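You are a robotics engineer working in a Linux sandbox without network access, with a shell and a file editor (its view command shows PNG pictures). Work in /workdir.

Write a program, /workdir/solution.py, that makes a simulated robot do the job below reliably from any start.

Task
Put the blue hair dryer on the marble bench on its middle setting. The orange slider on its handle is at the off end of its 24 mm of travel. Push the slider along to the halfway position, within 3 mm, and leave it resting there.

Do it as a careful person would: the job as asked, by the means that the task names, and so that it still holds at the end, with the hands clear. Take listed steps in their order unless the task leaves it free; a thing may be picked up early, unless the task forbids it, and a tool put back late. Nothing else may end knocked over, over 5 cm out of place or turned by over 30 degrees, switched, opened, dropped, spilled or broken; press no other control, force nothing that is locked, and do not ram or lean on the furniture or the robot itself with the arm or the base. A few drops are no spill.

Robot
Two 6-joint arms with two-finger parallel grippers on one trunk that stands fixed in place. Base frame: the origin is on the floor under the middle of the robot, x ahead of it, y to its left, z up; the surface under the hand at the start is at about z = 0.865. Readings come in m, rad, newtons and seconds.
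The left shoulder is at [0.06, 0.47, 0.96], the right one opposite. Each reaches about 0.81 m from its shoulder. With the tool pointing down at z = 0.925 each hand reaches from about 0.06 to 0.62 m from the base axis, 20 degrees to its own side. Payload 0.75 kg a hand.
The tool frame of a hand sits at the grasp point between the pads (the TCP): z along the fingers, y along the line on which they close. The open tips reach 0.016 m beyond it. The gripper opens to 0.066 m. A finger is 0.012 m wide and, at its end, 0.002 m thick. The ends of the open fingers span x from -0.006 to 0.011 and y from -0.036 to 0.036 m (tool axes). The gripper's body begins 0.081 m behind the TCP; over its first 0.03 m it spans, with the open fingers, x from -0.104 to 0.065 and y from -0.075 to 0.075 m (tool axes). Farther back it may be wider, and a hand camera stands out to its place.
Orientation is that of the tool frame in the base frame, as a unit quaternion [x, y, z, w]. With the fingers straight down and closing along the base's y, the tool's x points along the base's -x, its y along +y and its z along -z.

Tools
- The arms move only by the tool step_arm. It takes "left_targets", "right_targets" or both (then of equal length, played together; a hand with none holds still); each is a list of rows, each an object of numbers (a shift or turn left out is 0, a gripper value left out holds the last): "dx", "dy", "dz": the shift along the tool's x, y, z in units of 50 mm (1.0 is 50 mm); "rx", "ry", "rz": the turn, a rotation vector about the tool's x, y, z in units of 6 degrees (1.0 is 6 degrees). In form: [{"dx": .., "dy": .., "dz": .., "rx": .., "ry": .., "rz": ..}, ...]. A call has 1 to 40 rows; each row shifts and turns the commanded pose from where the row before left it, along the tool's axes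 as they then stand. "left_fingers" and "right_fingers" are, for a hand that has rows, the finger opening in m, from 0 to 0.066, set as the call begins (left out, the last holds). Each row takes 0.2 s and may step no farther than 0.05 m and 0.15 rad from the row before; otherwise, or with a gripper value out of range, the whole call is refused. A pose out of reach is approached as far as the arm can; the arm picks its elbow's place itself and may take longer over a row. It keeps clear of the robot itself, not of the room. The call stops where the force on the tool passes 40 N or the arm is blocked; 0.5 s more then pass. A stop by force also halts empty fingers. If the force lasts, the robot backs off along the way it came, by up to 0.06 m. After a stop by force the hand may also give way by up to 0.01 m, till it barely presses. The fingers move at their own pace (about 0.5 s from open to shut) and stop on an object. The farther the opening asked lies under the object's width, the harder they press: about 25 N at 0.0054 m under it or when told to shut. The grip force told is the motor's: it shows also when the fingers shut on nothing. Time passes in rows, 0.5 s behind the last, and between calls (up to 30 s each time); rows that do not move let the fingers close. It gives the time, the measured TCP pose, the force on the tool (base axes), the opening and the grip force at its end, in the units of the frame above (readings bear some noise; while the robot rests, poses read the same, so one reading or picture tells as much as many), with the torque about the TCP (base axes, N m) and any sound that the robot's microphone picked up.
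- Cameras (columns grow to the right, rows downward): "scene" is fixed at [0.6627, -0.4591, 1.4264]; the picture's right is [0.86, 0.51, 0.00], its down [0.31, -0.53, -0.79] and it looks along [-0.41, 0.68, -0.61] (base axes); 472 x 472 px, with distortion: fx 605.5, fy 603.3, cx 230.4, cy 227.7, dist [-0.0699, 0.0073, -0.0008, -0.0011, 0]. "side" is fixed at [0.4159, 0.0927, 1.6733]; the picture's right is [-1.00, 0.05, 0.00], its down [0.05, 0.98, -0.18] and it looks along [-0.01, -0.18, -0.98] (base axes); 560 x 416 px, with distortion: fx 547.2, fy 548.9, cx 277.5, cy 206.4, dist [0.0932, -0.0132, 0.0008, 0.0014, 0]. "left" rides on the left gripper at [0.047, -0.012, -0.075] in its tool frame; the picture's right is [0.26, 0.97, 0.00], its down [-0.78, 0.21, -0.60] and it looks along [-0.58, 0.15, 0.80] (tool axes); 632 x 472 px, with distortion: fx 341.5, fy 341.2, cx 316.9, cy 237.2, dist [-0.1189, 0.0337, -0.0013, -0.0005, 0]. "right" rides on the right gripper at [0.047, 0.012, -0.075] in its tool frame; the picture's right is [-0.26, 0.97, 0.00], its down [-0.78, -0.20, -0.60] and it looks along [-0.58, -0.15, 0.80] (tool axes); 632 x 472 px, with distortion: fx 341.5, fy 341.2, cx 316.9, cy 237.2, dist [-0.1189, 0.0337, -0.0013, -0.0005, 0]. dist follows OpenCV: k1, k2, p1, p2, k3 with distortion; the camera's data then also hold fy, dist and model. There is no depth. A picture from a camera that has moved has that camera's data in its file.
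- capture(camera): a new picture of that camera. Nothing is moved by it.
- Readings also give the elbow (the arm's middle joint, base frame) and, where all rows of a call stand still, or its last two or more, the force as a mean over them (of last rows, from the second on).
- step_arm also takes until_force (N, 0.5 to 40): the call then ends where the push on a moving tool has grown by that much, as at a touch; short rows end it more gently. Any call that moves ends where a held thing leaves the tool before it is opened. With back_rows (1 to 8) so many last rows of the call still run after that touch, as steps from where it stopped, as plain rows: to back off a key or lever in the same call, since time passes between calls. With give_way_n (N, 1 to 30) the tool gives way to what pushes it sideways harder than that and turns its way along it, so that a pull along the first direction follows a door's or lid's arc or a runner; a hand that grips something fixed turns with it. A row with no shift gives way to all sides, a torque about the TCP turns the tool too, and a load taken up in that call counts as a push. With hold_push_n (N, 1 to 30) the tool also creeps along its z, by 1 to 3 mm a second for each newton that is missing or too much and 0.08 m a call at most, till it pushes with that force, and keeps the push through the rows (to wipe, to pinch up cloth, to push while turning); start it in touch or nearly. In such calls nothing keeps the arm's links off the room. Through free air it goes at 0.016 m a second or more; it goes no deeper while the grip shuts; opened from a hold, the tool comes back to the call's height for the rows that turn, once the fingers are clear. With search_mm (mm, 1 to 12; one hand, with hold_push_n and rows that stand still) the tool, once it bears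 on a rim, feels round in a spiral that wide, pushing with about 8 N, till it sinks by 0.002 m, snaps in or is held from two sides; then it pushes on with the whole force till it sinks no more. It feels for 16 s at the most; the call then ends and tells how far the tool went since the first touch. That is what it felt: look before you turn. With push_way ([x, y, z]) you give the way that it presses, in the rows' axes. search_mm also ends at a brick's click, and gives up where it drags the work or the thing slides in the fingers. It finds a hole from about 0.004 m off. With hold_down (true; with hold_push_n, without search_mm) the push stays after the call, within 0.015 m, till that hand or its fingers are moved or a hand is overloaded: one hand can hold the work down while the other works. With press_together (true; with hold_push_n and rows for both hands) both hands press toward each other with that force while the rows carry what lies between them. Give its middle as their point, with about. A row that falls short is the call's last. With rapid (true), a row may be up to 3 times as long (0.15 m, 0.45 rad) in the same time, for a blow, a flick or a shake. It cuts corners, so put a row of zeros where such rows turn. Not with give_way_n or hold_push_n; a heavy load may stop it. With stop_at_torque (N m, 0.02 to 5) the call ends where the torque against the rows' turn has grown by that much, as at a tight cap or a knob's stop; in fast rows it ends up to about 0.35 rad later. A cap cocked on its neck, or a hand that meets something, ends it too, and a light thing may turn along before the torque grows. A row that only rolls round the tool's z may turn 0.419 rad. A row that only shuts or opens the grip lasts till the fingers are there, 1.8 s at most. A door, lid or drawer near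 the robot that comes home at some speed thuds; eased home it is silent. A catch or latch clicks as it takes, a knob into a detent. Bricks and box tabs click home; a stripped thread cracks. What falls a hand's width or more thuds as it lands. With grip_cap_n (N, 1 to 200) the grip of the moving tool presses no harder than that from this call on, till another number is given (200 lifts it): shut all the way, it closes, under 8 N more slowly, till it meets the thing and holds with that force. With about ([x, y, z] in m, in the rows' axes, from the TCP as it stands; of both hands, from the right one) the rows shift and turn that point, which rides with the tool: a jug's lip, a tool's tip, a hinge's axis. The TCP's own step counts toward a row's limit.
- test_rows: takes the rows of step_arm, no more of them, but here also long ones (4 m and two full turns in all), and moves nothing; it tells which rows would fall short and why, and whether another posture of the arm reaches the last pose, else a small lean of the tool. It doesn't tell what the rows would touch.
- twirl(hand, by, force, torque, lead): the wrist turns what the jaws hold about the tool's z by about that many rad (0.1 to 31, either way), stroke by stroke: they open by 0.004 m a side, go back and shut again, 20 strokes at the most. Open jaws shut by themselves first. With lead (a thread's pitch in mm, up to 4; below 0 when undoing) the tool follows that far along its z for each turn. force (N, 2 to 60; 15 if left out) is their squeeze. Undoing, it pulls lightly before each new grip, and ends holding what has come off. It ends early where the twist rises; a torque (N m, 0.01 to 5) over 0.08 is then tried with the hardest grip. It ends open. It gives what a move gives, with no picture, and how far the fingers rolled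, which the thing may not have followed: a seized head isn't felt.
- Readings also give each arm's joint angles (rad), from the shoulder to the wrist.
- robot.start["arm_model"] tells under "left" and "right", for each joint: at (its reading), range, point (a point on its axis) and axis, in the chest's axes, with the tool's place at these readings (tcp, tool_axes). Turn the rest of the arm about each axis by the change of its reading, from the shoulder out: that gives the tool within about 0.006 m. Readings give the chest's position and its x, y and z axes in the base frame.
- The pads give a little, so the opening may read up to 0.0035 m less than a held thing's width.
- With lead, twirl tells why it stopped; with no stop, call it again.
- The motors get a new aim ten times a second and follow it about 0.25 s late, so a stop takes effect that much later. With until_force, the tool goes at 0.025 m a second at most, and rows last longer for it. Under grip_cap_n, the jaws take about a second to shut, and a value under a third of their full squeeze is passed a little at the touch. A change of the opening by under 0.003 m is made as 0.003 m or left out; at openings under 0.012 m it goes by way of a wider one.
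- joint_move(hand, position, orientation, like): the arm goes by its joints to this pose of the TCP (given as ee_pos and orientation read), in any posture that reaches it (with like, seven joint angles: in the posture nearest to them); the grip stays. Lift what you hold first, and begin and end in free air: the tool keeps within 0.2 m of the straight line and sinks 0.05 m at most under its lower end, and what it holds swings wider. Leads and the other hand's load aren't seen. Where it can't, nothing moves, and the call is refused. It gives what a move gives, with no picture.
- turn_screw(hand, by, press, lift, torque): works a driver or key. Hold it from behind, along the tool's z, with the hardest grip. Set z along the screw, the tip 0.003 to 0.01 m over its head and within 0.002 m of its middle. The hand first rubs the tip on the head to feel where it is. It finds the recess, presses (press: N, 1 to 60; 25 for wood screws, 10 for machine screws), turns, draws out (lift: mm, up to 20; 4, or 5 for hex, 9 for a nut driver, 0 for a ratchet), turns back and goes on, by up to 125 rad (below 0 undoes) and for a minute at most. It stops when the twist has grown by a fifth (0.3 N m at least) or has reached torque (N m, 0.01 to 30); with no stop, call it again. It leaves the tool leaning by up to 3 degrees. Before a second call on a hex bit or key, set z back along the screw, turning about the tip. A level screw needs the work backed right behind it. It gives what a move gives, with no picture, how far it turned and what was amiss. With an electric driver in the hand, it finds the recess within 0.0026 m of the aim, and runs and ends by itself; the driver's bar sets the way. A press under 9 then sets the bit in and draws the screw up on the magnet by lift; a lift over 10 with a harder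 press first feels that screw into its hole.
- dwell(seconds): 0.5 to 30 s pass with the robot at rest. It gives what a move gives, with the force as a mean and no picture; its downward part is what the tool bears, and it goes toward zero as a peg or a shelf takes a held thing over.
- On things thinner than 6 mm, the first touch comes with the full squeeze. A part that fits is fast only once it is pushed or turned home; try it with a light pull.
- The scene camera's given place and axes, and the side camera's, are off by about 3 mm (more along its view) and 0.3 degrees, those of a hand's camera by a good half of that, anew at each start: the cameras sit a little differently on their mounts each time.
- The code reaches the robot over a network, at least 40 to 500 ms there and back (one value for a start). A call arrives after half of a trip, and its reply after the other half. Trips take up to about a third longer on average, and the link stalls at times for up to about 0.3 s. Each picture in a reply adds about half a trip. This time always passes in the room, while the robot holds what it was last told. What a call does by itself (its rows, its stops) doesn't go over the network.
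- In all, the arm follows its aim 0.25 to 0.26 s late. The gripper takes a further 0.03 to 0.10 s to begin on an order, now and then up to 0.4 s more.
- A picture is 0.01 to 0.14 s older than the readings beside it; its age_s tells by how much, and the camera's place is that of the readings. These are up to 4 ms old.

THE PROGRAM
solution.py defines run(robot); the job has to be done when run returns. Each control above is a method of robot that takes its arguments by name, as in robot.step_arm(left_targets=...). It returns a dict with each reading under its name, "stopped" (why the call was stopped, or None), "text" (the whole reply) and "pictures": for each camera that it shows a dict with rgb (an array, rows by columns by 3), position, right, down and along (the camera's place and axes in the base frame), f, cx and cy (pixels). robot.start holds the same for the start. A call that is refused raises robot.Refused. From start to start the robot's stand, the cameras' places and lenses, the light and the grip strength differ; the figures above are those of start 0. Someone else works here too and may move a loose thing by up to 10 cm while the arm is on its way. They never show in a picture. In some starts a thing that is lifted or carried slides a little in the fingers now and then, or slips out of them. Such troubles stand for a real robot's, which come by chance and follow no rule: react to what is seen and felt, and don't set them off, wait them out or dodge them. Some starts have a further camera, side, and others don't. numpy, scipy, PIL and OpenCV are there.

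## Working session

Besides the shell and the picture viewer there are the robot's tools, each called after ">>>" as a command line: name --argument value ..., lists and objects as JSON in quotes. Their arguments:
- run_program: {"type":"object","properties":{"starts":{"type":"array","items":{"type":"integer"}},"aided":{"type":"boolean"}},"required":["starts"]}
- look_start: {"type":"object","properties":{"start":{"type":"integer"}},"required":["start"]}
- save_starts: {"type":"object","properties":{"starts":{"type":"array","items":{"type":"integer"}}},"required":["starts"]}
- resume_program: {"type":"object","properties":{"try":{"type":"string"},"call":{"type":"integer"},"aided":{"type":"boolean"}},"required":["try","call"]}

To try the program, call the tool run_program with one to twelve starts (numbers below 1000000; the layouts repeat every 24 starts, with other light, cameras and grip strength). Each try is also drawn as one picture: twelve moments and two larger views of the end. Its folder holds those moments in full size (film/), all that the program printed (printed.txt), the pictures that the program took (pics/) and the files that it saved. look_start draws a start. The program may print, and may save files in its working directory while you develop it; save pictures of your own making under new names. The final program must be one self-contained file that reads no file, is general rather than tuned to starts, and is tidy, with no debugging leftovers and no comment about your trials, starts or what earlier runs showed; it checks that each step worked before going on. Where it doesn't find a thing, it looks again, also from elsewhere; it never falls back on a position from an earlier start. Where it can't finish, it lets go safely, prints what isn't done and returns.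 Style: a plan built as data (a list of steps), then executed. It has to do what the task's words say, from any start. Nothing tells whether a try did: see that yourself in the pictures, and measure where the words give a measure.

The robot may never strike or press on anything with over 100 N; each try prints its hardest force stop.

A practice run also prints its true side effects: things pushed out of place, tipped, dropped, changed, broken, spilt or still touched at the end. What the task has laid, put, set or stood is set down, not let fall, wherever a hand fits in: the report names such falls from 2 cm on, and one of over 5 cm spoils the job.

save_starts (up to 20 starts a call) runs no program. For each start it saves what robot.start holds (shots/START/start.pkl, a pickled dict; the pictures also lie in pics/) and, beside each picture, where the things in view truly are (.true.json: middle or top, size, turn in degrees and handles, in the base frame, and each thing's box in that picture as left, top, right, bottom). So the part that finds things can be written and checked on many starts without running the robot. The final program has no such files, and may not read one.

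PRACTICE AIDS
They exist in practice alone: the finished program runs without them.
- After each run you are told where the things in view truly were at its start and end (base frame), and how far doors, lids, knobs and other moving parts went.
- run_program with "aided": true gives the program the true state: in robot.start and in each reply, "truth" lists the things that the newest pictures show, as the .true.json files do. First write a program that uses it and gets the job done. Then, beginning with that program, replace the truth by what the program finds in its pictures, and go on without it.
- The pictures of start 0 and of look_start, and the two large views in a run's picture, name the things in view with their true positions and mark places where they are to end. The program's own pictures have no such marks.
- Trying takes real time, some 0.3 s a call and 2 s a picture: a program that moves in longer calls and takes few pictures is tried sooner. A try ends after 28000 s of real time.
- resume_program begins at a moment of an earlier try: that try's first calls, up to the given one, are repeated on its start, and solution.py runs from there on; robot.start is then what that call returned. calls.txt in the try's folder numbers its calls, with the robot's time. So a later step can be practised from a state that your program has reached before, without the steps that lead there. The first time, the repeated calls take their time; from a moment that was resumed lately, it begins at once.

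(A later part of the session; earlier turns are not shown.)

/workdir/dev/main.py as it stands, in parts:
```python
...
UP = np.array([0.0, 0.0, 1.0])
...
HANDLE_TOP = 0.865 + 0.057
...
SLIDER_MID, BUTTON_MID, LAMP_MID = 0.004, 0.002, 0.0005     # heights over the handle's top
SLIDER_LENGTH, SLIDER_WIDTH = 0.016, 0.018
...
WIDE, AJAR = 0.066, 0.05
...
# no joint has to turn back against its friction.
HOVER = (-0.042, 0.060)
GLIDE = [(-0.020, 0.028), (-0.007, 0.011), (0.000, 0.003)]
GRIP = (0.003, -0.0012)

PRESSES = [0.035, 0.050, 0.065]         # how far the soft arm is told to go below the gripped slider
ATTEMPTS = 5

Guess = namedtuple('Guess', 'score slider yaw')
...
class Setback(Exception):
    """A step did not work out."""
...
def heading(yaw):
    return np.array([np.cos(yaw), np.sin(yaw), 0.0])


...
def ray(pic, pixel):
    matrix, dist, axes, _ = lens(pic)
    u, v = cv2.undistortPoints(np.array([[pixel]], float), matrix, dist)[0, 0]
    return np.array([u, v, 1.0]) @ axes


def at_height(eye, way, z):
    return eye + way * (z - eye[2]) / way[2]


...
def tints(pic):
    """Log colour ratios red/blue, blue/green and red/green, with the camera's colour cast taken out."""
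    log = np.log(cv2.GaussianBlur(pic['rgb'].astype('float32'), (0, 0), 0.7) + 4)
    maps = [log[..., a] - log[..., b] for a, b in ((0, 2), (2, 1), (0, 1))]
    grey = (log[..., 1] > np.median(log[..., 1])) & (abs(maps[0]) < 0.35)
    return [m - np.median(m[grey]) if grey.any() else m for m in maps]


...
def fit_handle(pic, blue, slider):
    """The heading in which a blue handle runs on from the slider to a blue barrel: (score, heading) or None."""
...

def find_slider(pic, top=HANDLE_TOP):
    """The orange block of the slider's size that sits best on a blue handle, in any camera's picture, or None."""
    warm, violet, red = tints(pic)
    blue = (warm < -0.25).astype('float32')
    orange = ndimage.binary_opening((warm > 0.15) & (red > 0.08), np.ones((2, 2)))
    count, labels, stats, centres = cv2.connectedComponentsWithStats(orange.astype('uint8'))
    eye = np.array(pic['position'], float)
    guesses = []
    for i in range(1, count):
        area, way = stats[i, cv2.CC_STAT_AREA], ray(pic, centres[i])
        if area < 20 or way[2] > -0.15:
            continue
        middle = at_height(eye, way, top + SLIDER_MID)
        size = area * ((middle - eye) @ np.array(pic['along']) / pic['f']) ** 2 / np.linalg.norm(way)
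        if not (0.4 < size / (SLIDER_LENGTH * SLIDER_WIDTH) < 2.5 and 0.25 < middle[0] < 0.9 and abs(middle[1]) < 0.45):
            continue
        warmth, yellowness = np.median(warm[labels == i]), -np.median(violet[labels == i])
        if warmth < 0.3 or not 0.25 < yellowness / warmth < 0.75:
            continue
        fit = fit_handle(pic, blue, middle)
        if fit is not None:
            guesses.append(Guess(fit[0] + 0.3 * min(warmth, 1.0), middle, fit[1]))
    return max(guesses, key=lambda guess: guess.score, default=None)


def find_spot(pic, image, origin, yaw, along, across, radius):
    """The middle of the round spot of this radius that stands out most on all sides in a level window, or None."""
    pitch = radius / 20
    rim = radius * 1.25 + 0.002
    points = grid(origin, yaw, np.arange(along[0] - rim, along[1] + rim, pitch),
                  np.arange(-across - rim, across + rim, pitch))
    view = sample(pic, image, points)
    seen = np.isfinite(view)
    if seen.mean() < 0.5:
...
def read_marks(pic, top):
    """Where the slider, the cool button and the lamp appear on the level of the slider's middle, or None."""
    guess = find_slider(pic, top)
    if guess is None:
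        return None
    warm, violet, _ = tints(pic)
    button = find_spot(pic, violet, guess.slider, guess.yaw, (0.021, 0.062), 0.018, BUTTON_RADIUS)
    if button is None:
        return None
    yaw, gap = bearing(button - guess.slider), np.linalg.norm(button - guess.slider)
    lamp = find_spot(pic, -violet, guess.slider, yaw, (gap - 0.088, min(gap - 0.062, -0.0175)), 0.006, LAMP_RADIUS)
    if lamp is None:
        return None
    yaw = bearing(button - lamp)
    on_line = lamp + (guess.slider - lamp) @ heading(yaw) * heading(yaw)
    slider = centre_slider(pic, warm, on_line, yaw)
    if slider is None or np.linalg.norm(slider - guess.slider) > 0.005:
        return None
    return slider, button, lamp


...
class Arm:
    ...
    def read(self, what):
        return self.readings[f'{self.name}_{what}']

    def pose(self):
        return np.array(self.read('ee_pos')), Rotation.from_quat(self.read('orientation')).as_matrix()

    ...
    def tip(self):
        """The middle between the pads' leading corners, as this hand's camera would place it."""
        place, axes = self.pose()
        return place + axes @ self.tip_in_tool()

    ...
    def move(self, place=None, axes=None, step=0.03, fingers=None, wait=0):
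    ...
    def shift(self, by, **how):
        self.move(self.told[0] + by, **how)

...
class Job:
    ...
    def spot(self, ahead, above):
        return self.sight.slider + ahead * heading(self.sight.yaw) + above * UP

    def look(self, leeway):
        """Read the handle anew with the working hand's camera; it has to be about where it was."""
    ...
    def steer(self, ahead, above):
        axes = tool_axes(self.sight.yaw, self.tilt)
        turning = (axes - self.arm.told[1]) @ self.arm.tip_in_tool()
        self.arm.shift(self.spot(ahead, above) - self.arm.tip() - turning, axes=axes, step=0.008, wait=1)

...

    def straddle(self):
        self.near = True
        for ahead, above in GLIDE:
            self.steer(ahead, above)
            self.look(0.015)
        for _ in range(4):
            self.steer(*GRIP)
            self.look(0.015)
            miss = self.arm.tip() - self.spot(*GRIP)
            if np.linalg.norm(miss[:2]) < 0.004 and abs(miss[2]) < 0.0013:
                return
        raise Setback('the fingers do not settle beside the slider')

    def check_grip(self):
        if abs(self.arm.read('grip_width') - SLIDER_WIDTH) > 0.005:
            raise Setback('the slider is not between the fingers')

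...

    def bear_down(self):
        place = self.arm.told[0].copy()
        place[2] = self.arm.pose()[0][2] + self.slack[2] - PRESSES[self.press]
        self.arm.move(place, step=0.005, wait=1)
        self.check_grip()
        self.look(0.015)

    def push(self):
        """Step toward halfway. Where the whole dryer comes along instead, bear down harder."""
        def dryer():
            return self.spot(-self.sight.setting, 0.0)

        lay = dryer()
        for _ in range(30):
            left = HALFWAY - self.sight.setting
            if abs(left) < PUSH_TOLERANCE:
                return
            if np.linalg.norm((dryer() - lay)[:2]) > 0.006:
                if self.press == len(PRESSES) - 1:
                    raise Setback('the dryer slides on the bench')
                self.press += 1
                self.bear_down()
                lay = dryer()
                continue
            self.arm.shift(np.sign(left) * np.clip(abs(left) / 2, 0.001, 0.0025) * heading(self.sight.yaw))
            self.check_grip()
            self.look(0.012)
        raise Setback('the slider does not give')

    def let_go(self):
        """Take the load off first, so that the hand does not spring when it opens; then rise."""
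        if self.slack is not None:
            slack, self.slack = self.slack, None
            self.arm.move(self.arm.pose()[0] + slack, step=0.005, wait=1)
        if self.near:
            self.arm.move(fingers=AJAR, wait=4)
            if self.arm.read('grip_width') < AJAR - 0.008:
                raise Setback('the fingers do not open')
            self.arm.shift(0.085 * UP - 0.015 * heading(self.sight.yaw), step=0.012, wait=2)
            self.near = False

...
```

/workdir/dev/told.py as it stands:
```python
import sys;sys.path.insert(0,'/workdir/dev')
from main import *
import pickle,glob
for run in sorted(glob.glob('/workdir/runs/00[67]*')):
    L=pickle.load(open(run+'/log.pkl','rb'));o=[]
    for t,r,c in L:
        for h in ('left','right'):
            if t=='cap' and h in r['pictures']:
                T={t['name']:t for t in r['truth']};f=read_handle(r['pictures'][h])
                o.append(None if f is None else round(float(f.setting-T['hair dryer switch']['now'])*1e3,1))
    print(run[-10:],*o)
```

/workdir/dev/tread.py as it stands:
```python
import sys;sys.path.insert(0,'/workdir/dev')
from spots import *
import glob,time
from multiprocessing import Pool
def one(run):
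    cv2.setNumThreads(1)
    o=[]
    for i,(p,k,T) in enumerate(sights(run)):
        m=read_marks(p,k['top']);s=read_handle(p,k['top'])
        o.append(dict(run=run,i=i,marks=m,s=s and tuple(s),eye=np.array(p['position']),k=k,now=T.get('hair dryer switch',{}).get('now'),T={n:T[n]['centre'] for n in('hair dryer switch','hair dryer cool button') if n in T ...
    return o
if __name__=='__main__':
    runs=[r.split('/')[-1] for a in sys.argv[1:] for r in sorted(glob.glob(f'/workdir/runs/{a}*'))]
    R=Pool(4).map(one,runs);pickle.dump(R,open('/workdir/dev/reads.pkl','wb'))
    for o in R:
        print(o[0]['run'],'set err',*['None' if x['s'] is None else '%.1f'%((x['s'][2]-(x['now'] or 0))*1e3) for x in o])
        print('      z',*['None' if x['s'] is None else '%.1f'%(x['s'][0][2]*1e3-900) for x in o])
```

View /workdir/z.png

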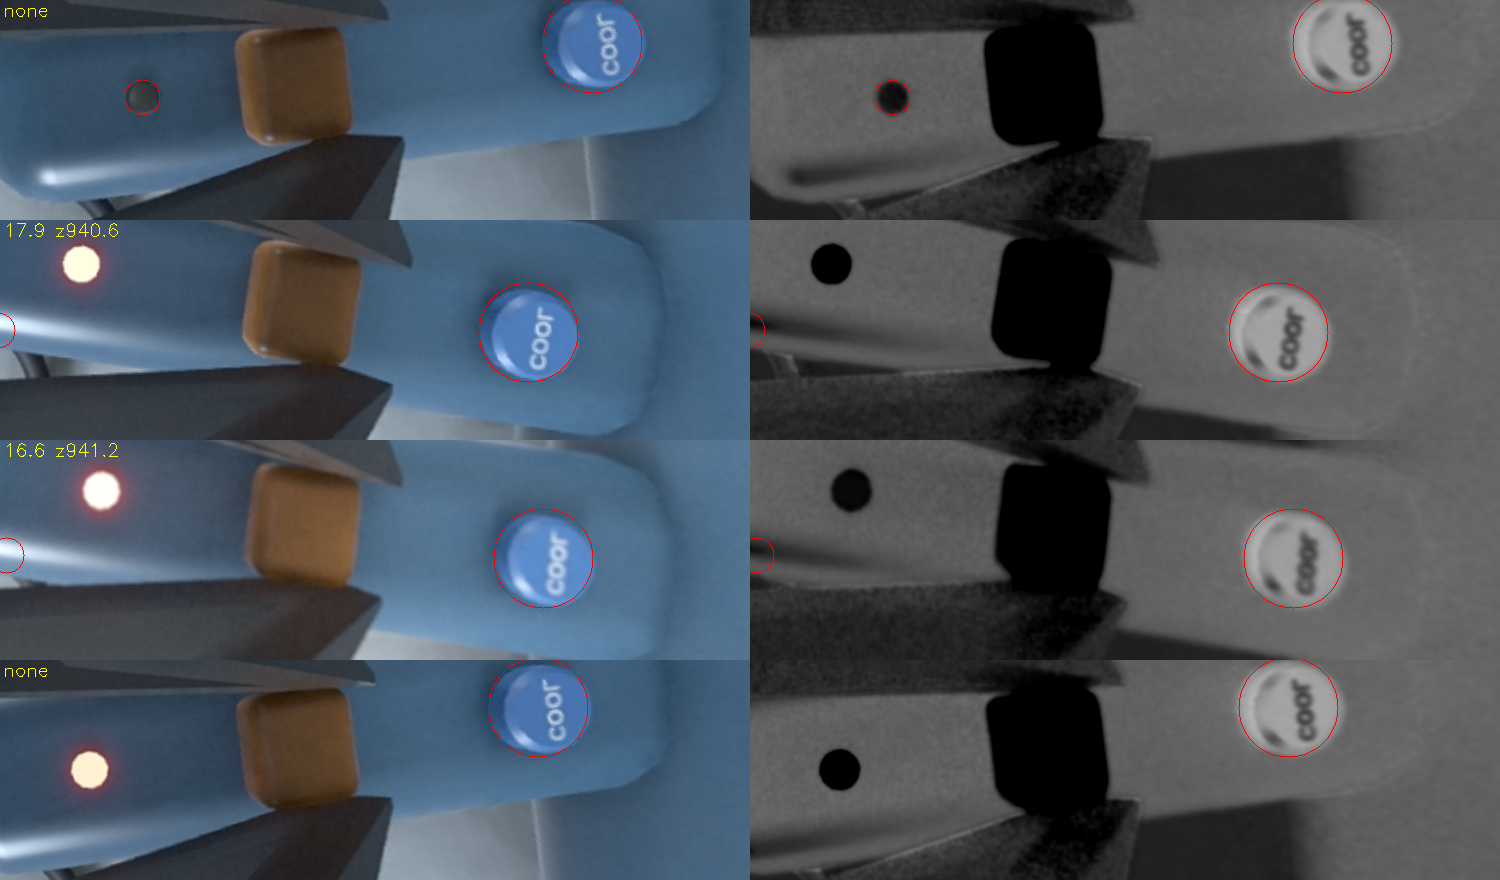

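```bash
cd /workdir; python3 - <<'E'
s=open('dev/main.py').read()
a=s.index("def find_slider(");b=s.index("def find_spot(")
s=s[:a]+'''def orange_patches(warm, violet, red):
    """(middle pixel, area, warmth) of each orange patch, without the glow that it throws on what is next to it."""
    labels, _ = ndimage.label(ndimage.binary_opening((warm > 0.15) & (red > 0.08), np.ones((2, 2))))
    for label, box in enumerate(ndimage.find_objects(labels), 1):
        patch = labels[box] == label
        if patch.sum() < 20:
            continue
        parts, _ = ndimage.label(patch & (warm[box] > 0.7 * np.percentile(warm[box][patch], 85)))
        core = parts == 1 + np.argmax(np.bincount(parts.ravel())[1:])
        warmth, yellowness = np.median(warm[box][core]), -np.median(violet[box][core])
        if warmth > 0.3 and 0.25 < yellowness / warmth < 0.75:
            yield (np.argwhere(core).mean(0) + [box[0].start, box[1].start])[::-1], core.sum(), warmth


def find_slider(pic, top=HANDLE_TOP):
    """The orange block of the slider's size that sits best on a blue handle, in any camera's picture, or None."""
    warm, violet, red = tints(pic)
    blue = (warm < -0.25).astype('float32')
    eye = np.array(pic['position'], float)
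    guesses = []
    for pixel, area, warmth in orange_patches(warm, violet, red):
        way = ray(pic, pixel)
        if way[2] > -0.15:
            continue
        middle = at_height(eye, way, top + SLIDER_MID)
        size = area * ((middle - eye) @ np.array(pic['along']) / pic['f']) ** 2 / np.linalg.norm(way)
        if 0.25 < size / (SLIDER_LENGTH * SLIDER_WIDTH) < 2.5 and 0.25 < middle[0] < 0.9 and abs(middle[1]) < 0.45:
            fit = fit_handle(pic, blue, middle)
            if fit is not None:
                guesses.append(Guess(fit[0] + 0.3 * min(warmth, 1.0), middle, fit[1]))
    return max(guesses, key=lambda guess: guess.score, default=None)


'''+s[b:]
s=s.replace("(gap - 0.088, min(gap - 0.062, -0.0175)), 0.006","(gap - 0.086, min(gap - 0.062, -0.0175)), 0.006")
open('dev/main.py','w').write(s)
E
python3 dev/tread.py 009; python3 dev/told.py; python3 dev/tfind.py main | tail -4
python3 - <<'E'
import sys;sys.path.insert(0,'/workdir/dev')
import pickle,glob,numpy as np
d=[]
for f in glob.glob('/workdir/runs/00[789]*/log.pkl'):
    for x in pickle.load(open(f,'rb')):
        r=x[1] if isinstance(x[1],dict) and 'truth' in x[1] else x[2]
        if isinstance(r,dict) and r.get('truth'):
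            T={t['name']:t for t in r['truth']}
            if 'hair dryer switch' in T and 'hair dryer cool button' in T:
                a,b=T['hair dryer switch'],T['hair dryer cool button'];d.append((*a['centre'][:2],*b['centre'][:2],a['now']))
d=np.unique(np.array(d),axis=0);g=np.hypot(d[:,2]-d[:,0],d[:,3]-d[:,1])+d[:,4];print(len(g),g.mean(),g.std())
E
```

```text
009_start0 set err 0.3 0.2 0.2 0.3 0.2 0.3 0.3 0.1 0.1 -0.2
      z 25.4 26.1 26.3 26.0 26.1 25.5 25.5 25.6 25.7 26.7
009_start1 set err -0.0 -0.1 -0.1 -0.2 -0.2 -0.3 -0.3 -0.4 -0.4 -0.4
      z 30.0 28.9 28.0 27.7 27.8 27.0 27.1 26.9 27.0 28.9
009_start2 set err 0.4 0.3 0.4 0.3 0.2 0.3 0.3 0.4 0.3 0.2 0.2 0.2 0.4 0.4 0.4 0.4 0.3 0.3 0.2 0.2 0.2 0.0 0.0 0.3 0.2 0.2 0.3 0.1 0.3 0.2 0.2 -0.3
      z 21.8 20.7 21.4 21.4 21.3 22.2 21.1 21.3 21.5 21.7 21.6 21.8 21.3 21.9 21.2 21.2 21.6 21.7 22.9 21.9 22.3 22.3 22.4 21.7 21.9 22.0 21.9 22.3 22.4 22.5 22.3 27.3
006_start0 None -0.0 -0.2 0.0
006_start1 None -0.4 -0.4 -0.2
006_start2 None -0.1 -0.2 -0.1
006_start3 None -0.7 -1.0 -0.9
006_start4 None -0.1 -0.2 -0.1
006_start5 None -0.4 -0.5 -0.4
007_start0 -0.1 -0.1 0.0 0.1 0.1 0.1 0.1 0.1 0.1 -0.0 -0.4 -0.2 -0.0 -0.2 -0.1 -0.2 -0.2 -0.3 -0.2 -0.3 -0.4 -0.2 -0.2 -0.2 -0.3
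007_start2 -0.2 -0.2 -0.1 -0.1 -0.0 0.1 0.3 0.3 0.3 0.2 0.3 0.2 0.2 0.2 0.3 0.2 0.2 0.1 0.1 0.2 0.1 0.2 0.2 0.1 0.0 -0.0 -0.1 -0.2 -0.0 0.1 -0.1 -0.3
scene 40 found 40.0 ok 40 min score 1.09 max err 0.013 max yaw 6.0
right 40 found 17.0 ok 14 min score 1.36 max err 0.030 max yaw 15.0
left 40 found 8.0 ok 5 min score 1.25 max err 0.032 max yaw 15.0
side 40 found 40.0 ok 40 min score 1.48 max err 0.006 max yaw 3.0
129 0.050974266692896814 0.0004282018874645254
```

```bash
cd /workdir; python3 - <<'E'
import pickle
L=pickle.load(open('runs/009_start2/log.pkl','rb'))
for i,(n,k,r) in enumerate(L):
    if n=='step_arm' and k.get('right_fingers')==0.0:
        print(i,r['time_s'],r['right_grip_width'],r['right_gripper_force'],r['right_orientation'],r['right_torque'],[l for l in r['text'].split('\n') if ':' not in l or not l.startswith(('left_','right_','chest','time','truth','right j'))][:4])
E
ls runs/009_start2/film | tr '\n' ' '
```

```text
21 22.7 0.0397 32.8 [0.892, -0.008, 0.452, 0.004] [0.31, 0.0, 0.25] []
72 65.8 0.0288 32.2 [0.891, -0.008, 0.453, 0.003] [-0.18, 0.05, -0.17] []
94 87.2 0.017 32.8 [0.907, -0.003, 0.422, 0.0] [0.06, 0.11, -0.09] []
00_0s.png 01_13s.png 02_19s.png 03_32s.png 04_44s.png 05_56s.png 06_62s.png 07_74s.png 08_85s.png 09_96s.png 10_101s.png 11_109s.png 
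```

View /workdir/runs/009_start2/film.png

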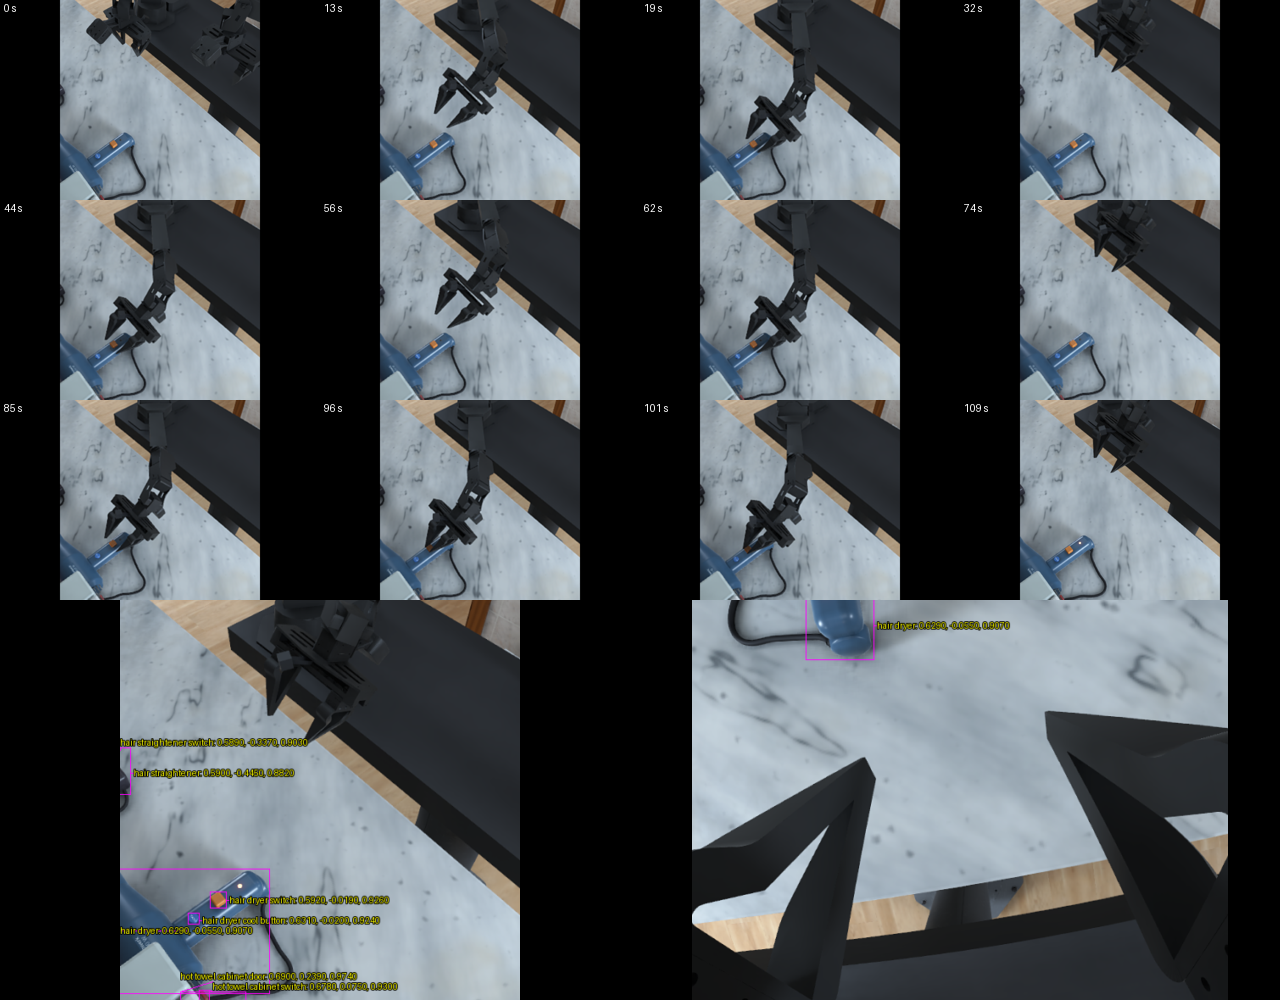

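```bash
cd /workdir; sed -i 's/^BUTTON_AT, LAMP_AT = .*/BUTTON_AT, LAMP_AT = 0.051, -0.0237/' dev/main.py; python3 dev/tread.py 009 >/dev/null; python3 - <<'E'
import pickle,numpy as np
np.set_printoptions(precision=1,suppress=True)
R=pickle.load(open('dev/reads.pkl','rb'))
for o,idx in zip(R,((4,5,6,7,8),(4,5,6,7,8),(4,17,22,23,24,25,26,27,28,29,30))):
    for i in idx:
        x=o[i];print(x['run'],i,x['k']['grip'],(x['k']['tip']-x['s'][0])*1e3,round((x['s'][2]-x['now'])*1e3,2))
E
```

```text
009_start0 4 False [ 2.6  2.1 -0.1] 0.26
009_start0 5 True [ 2.6  1.  -0.4] 0.39
009_start0 6 True [ 2.5  1.1 -0.4] 0.35
009_start0 7 True [ 2.5  1.3 -0.5] 0.19
009_start0 8 True [ 2.4  1.5 -0.5] 0.28
009_start1 4 False [ 3.  -0.1  0.7] -0.2
009_start1 5 True [ 3.1 -2.1  0.7] -0.14
009_start1 6 True [ 3.2 -2.1  0.7] -0.17
009_start1 7 True [ 3.1 -2.2  0.8] -0.22
009_start1 8 True [ 3.  -2.2  0.9] -0.26
009_start2 4 False [ 5.8  1.6 -3.5] 0.27
009_start2 17 False [ 3.4  1.4 -3.2] 0.31
009_start2 22 False [ 3.  -0.4 -0.8] 0.08
009_start2 23 True [ 3.8  0.3 -0.1] 0.35
009_start2 24 True [ 3.7  0.3 -0.2] 0.27
009_start2 25 True [ 3.8  0.2 -0.5] 0.26
009_start2 26 True [ 4.3  0.3 -0.6] 0.36
009_start2 27 True [ 3.4  0.3 -0.7] 0.18
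009_start2 28 True [ 3.4  0.1 -0.8] 0.41
009_start2 29 True [ 3.7  0.3 -0.8] 0.34
009_start2 30 True [ 4.   0.1 -0.5] 0.31
```

```bash
cd /workdir; python3 - <<'E'
s=open('dev/main.py').read()
s=s.replace('''HOVER = (-0.042, 0.060)
GLIDE = [(-0.020, 0.028), (-0.007, 0.011), (0.000, 0.003)]
GRIP = (0.003, -0.0012)
''','''HOVER = (-0.038, 0.062)
GLIDE = [(-0.032, 0.028), (-0.016, 0.015), (-0.006, 0.005)]
GRIP = (0.002, 0.0003)
''')
s=s.replace('''PRESSES = [0.035, 0.050, 0.065]         # how far the soft arm is told to go below the gripped slider
''','''PRESSES = [0.035, 0.050, 0.065]         # how far the soft arm is told to go below the gripped slider
CREEP = 0.2                             # the share of that by which the yielding wrist sends the fingers ahead
''')
a=s.index("    def straddle(self):");b=s.index("    def check_grip(")
s=s[:a]+'''    def straddle(self):
        self.near = True
        for ahead, above in GLIDE + [GRIP]:
            self.steer(ahead, above)
            self.look(0.015)
        for _ in range(4):
            miss = self.arm.tip() - self.spot(*GRIP)
            if np.linalg.norm(miss[:2]) > 0.006 or miss[2] < -0.0015:
                break
            if miss[2] < 0.0012:
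                return
            self.arm.shift(miss[2] * (0.6 * heading(self.sight.yaw) - UP), wait=1)
            self.look(0.015)
        raise Setback('the fingers do not settle beside the slider')

'''+s[b:]
a=s.index("    def bear_down(self):");b=s.index("    def push(")
s=s[:a]+'''    def bear_down(self):
        deeper = self.arm.told[0][2] - (self.arm.pose()[0][2] + self.slack[2] - PRESSES[self.press])
        self.arm.shift(-deeper * (UP + CREEP * heading(self.sight.yaw)), step=0.005, wait=1)
        self.check_grip()
        self.look(0.015)

'''+s[b:]
s=s.replace("self.arm.move(self.arm.pose()[0] + slack, step=0.005, wait=1)","self.arm.move(self.arm.pose()[0] + slack + 0.008 * UP, step=0.005, wait=1)")
s=s.replace('''            self.arm.move(fingers=AJAR, wait=4)
            if self.arm.read('grip_width') < AJAR - 0.008:''','''            self.arm.move(fingers=WIDE, wait=4)
            if self.arm.read('grip_width') < AJAR:''')
open('dev/main.py','w').write(s)
E
cat > dev/sum.py <<'E'
import sys,glob,pickle,numpy as np
np.set_printoptions(precision=1,suppress=True,linewidth=200)
for d in [r for a in sys.argv[1:] for r in sorted(glob.glob(f'/workdir/runs/{a}*'),key=lambda r:int(r.split('start')[-1]))]:
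    L=pickle.load(open(d+'/log.pkl','rb'));S=[(k,r) for n,k,r in L if n=='sight']
    G=[i for i,(k,r) in enumerate(S) if k['grip']]
    T=[{t['name']:t for t in r['truth']} for n,k,r in L if isinstance(r,dict) and r.get('truth')]
    D=[np.array(t['hair dryer']['centre'][:2]) for t in T if 'hair dryer' in t]
    F=max(np.linalg.norm(r[h+'_ft_force']) for n,k,r in L if n=='step_arm' for h in('left','right'))
    rel=lambda i:None if S[i][1] is None else (S[i][0]['tip']-S[i][1][0])*1e3
    print(d.split('/')[-1],''.join(sorted({k['hand'][0] for k,r in S})),'pre',G and G[0],G and rel(G[0]-1),'last',G and rel(G[-1]),'n',len(G),'press',S[-1][0]['press'],'set0 %.1f'%(S[G[0]][1][2]*1e3) if G and S[G[0]][1] else '','none',sum(r is None for k,r in S),'Fmax %.0f'%F,'grip %.0f'%max(r[h+'_gripper_force'] for n,k,r in L if n=='step_arm' for h in('left','right')),'dryer',(D[-1]-D[0])*1e3 if D else '','side' if 'side' in L[0][2]['pictures'] else 'NOSIDE')
E
cat dev/main.py dev/tail.py > solution.py
```

```text
(no output)
```

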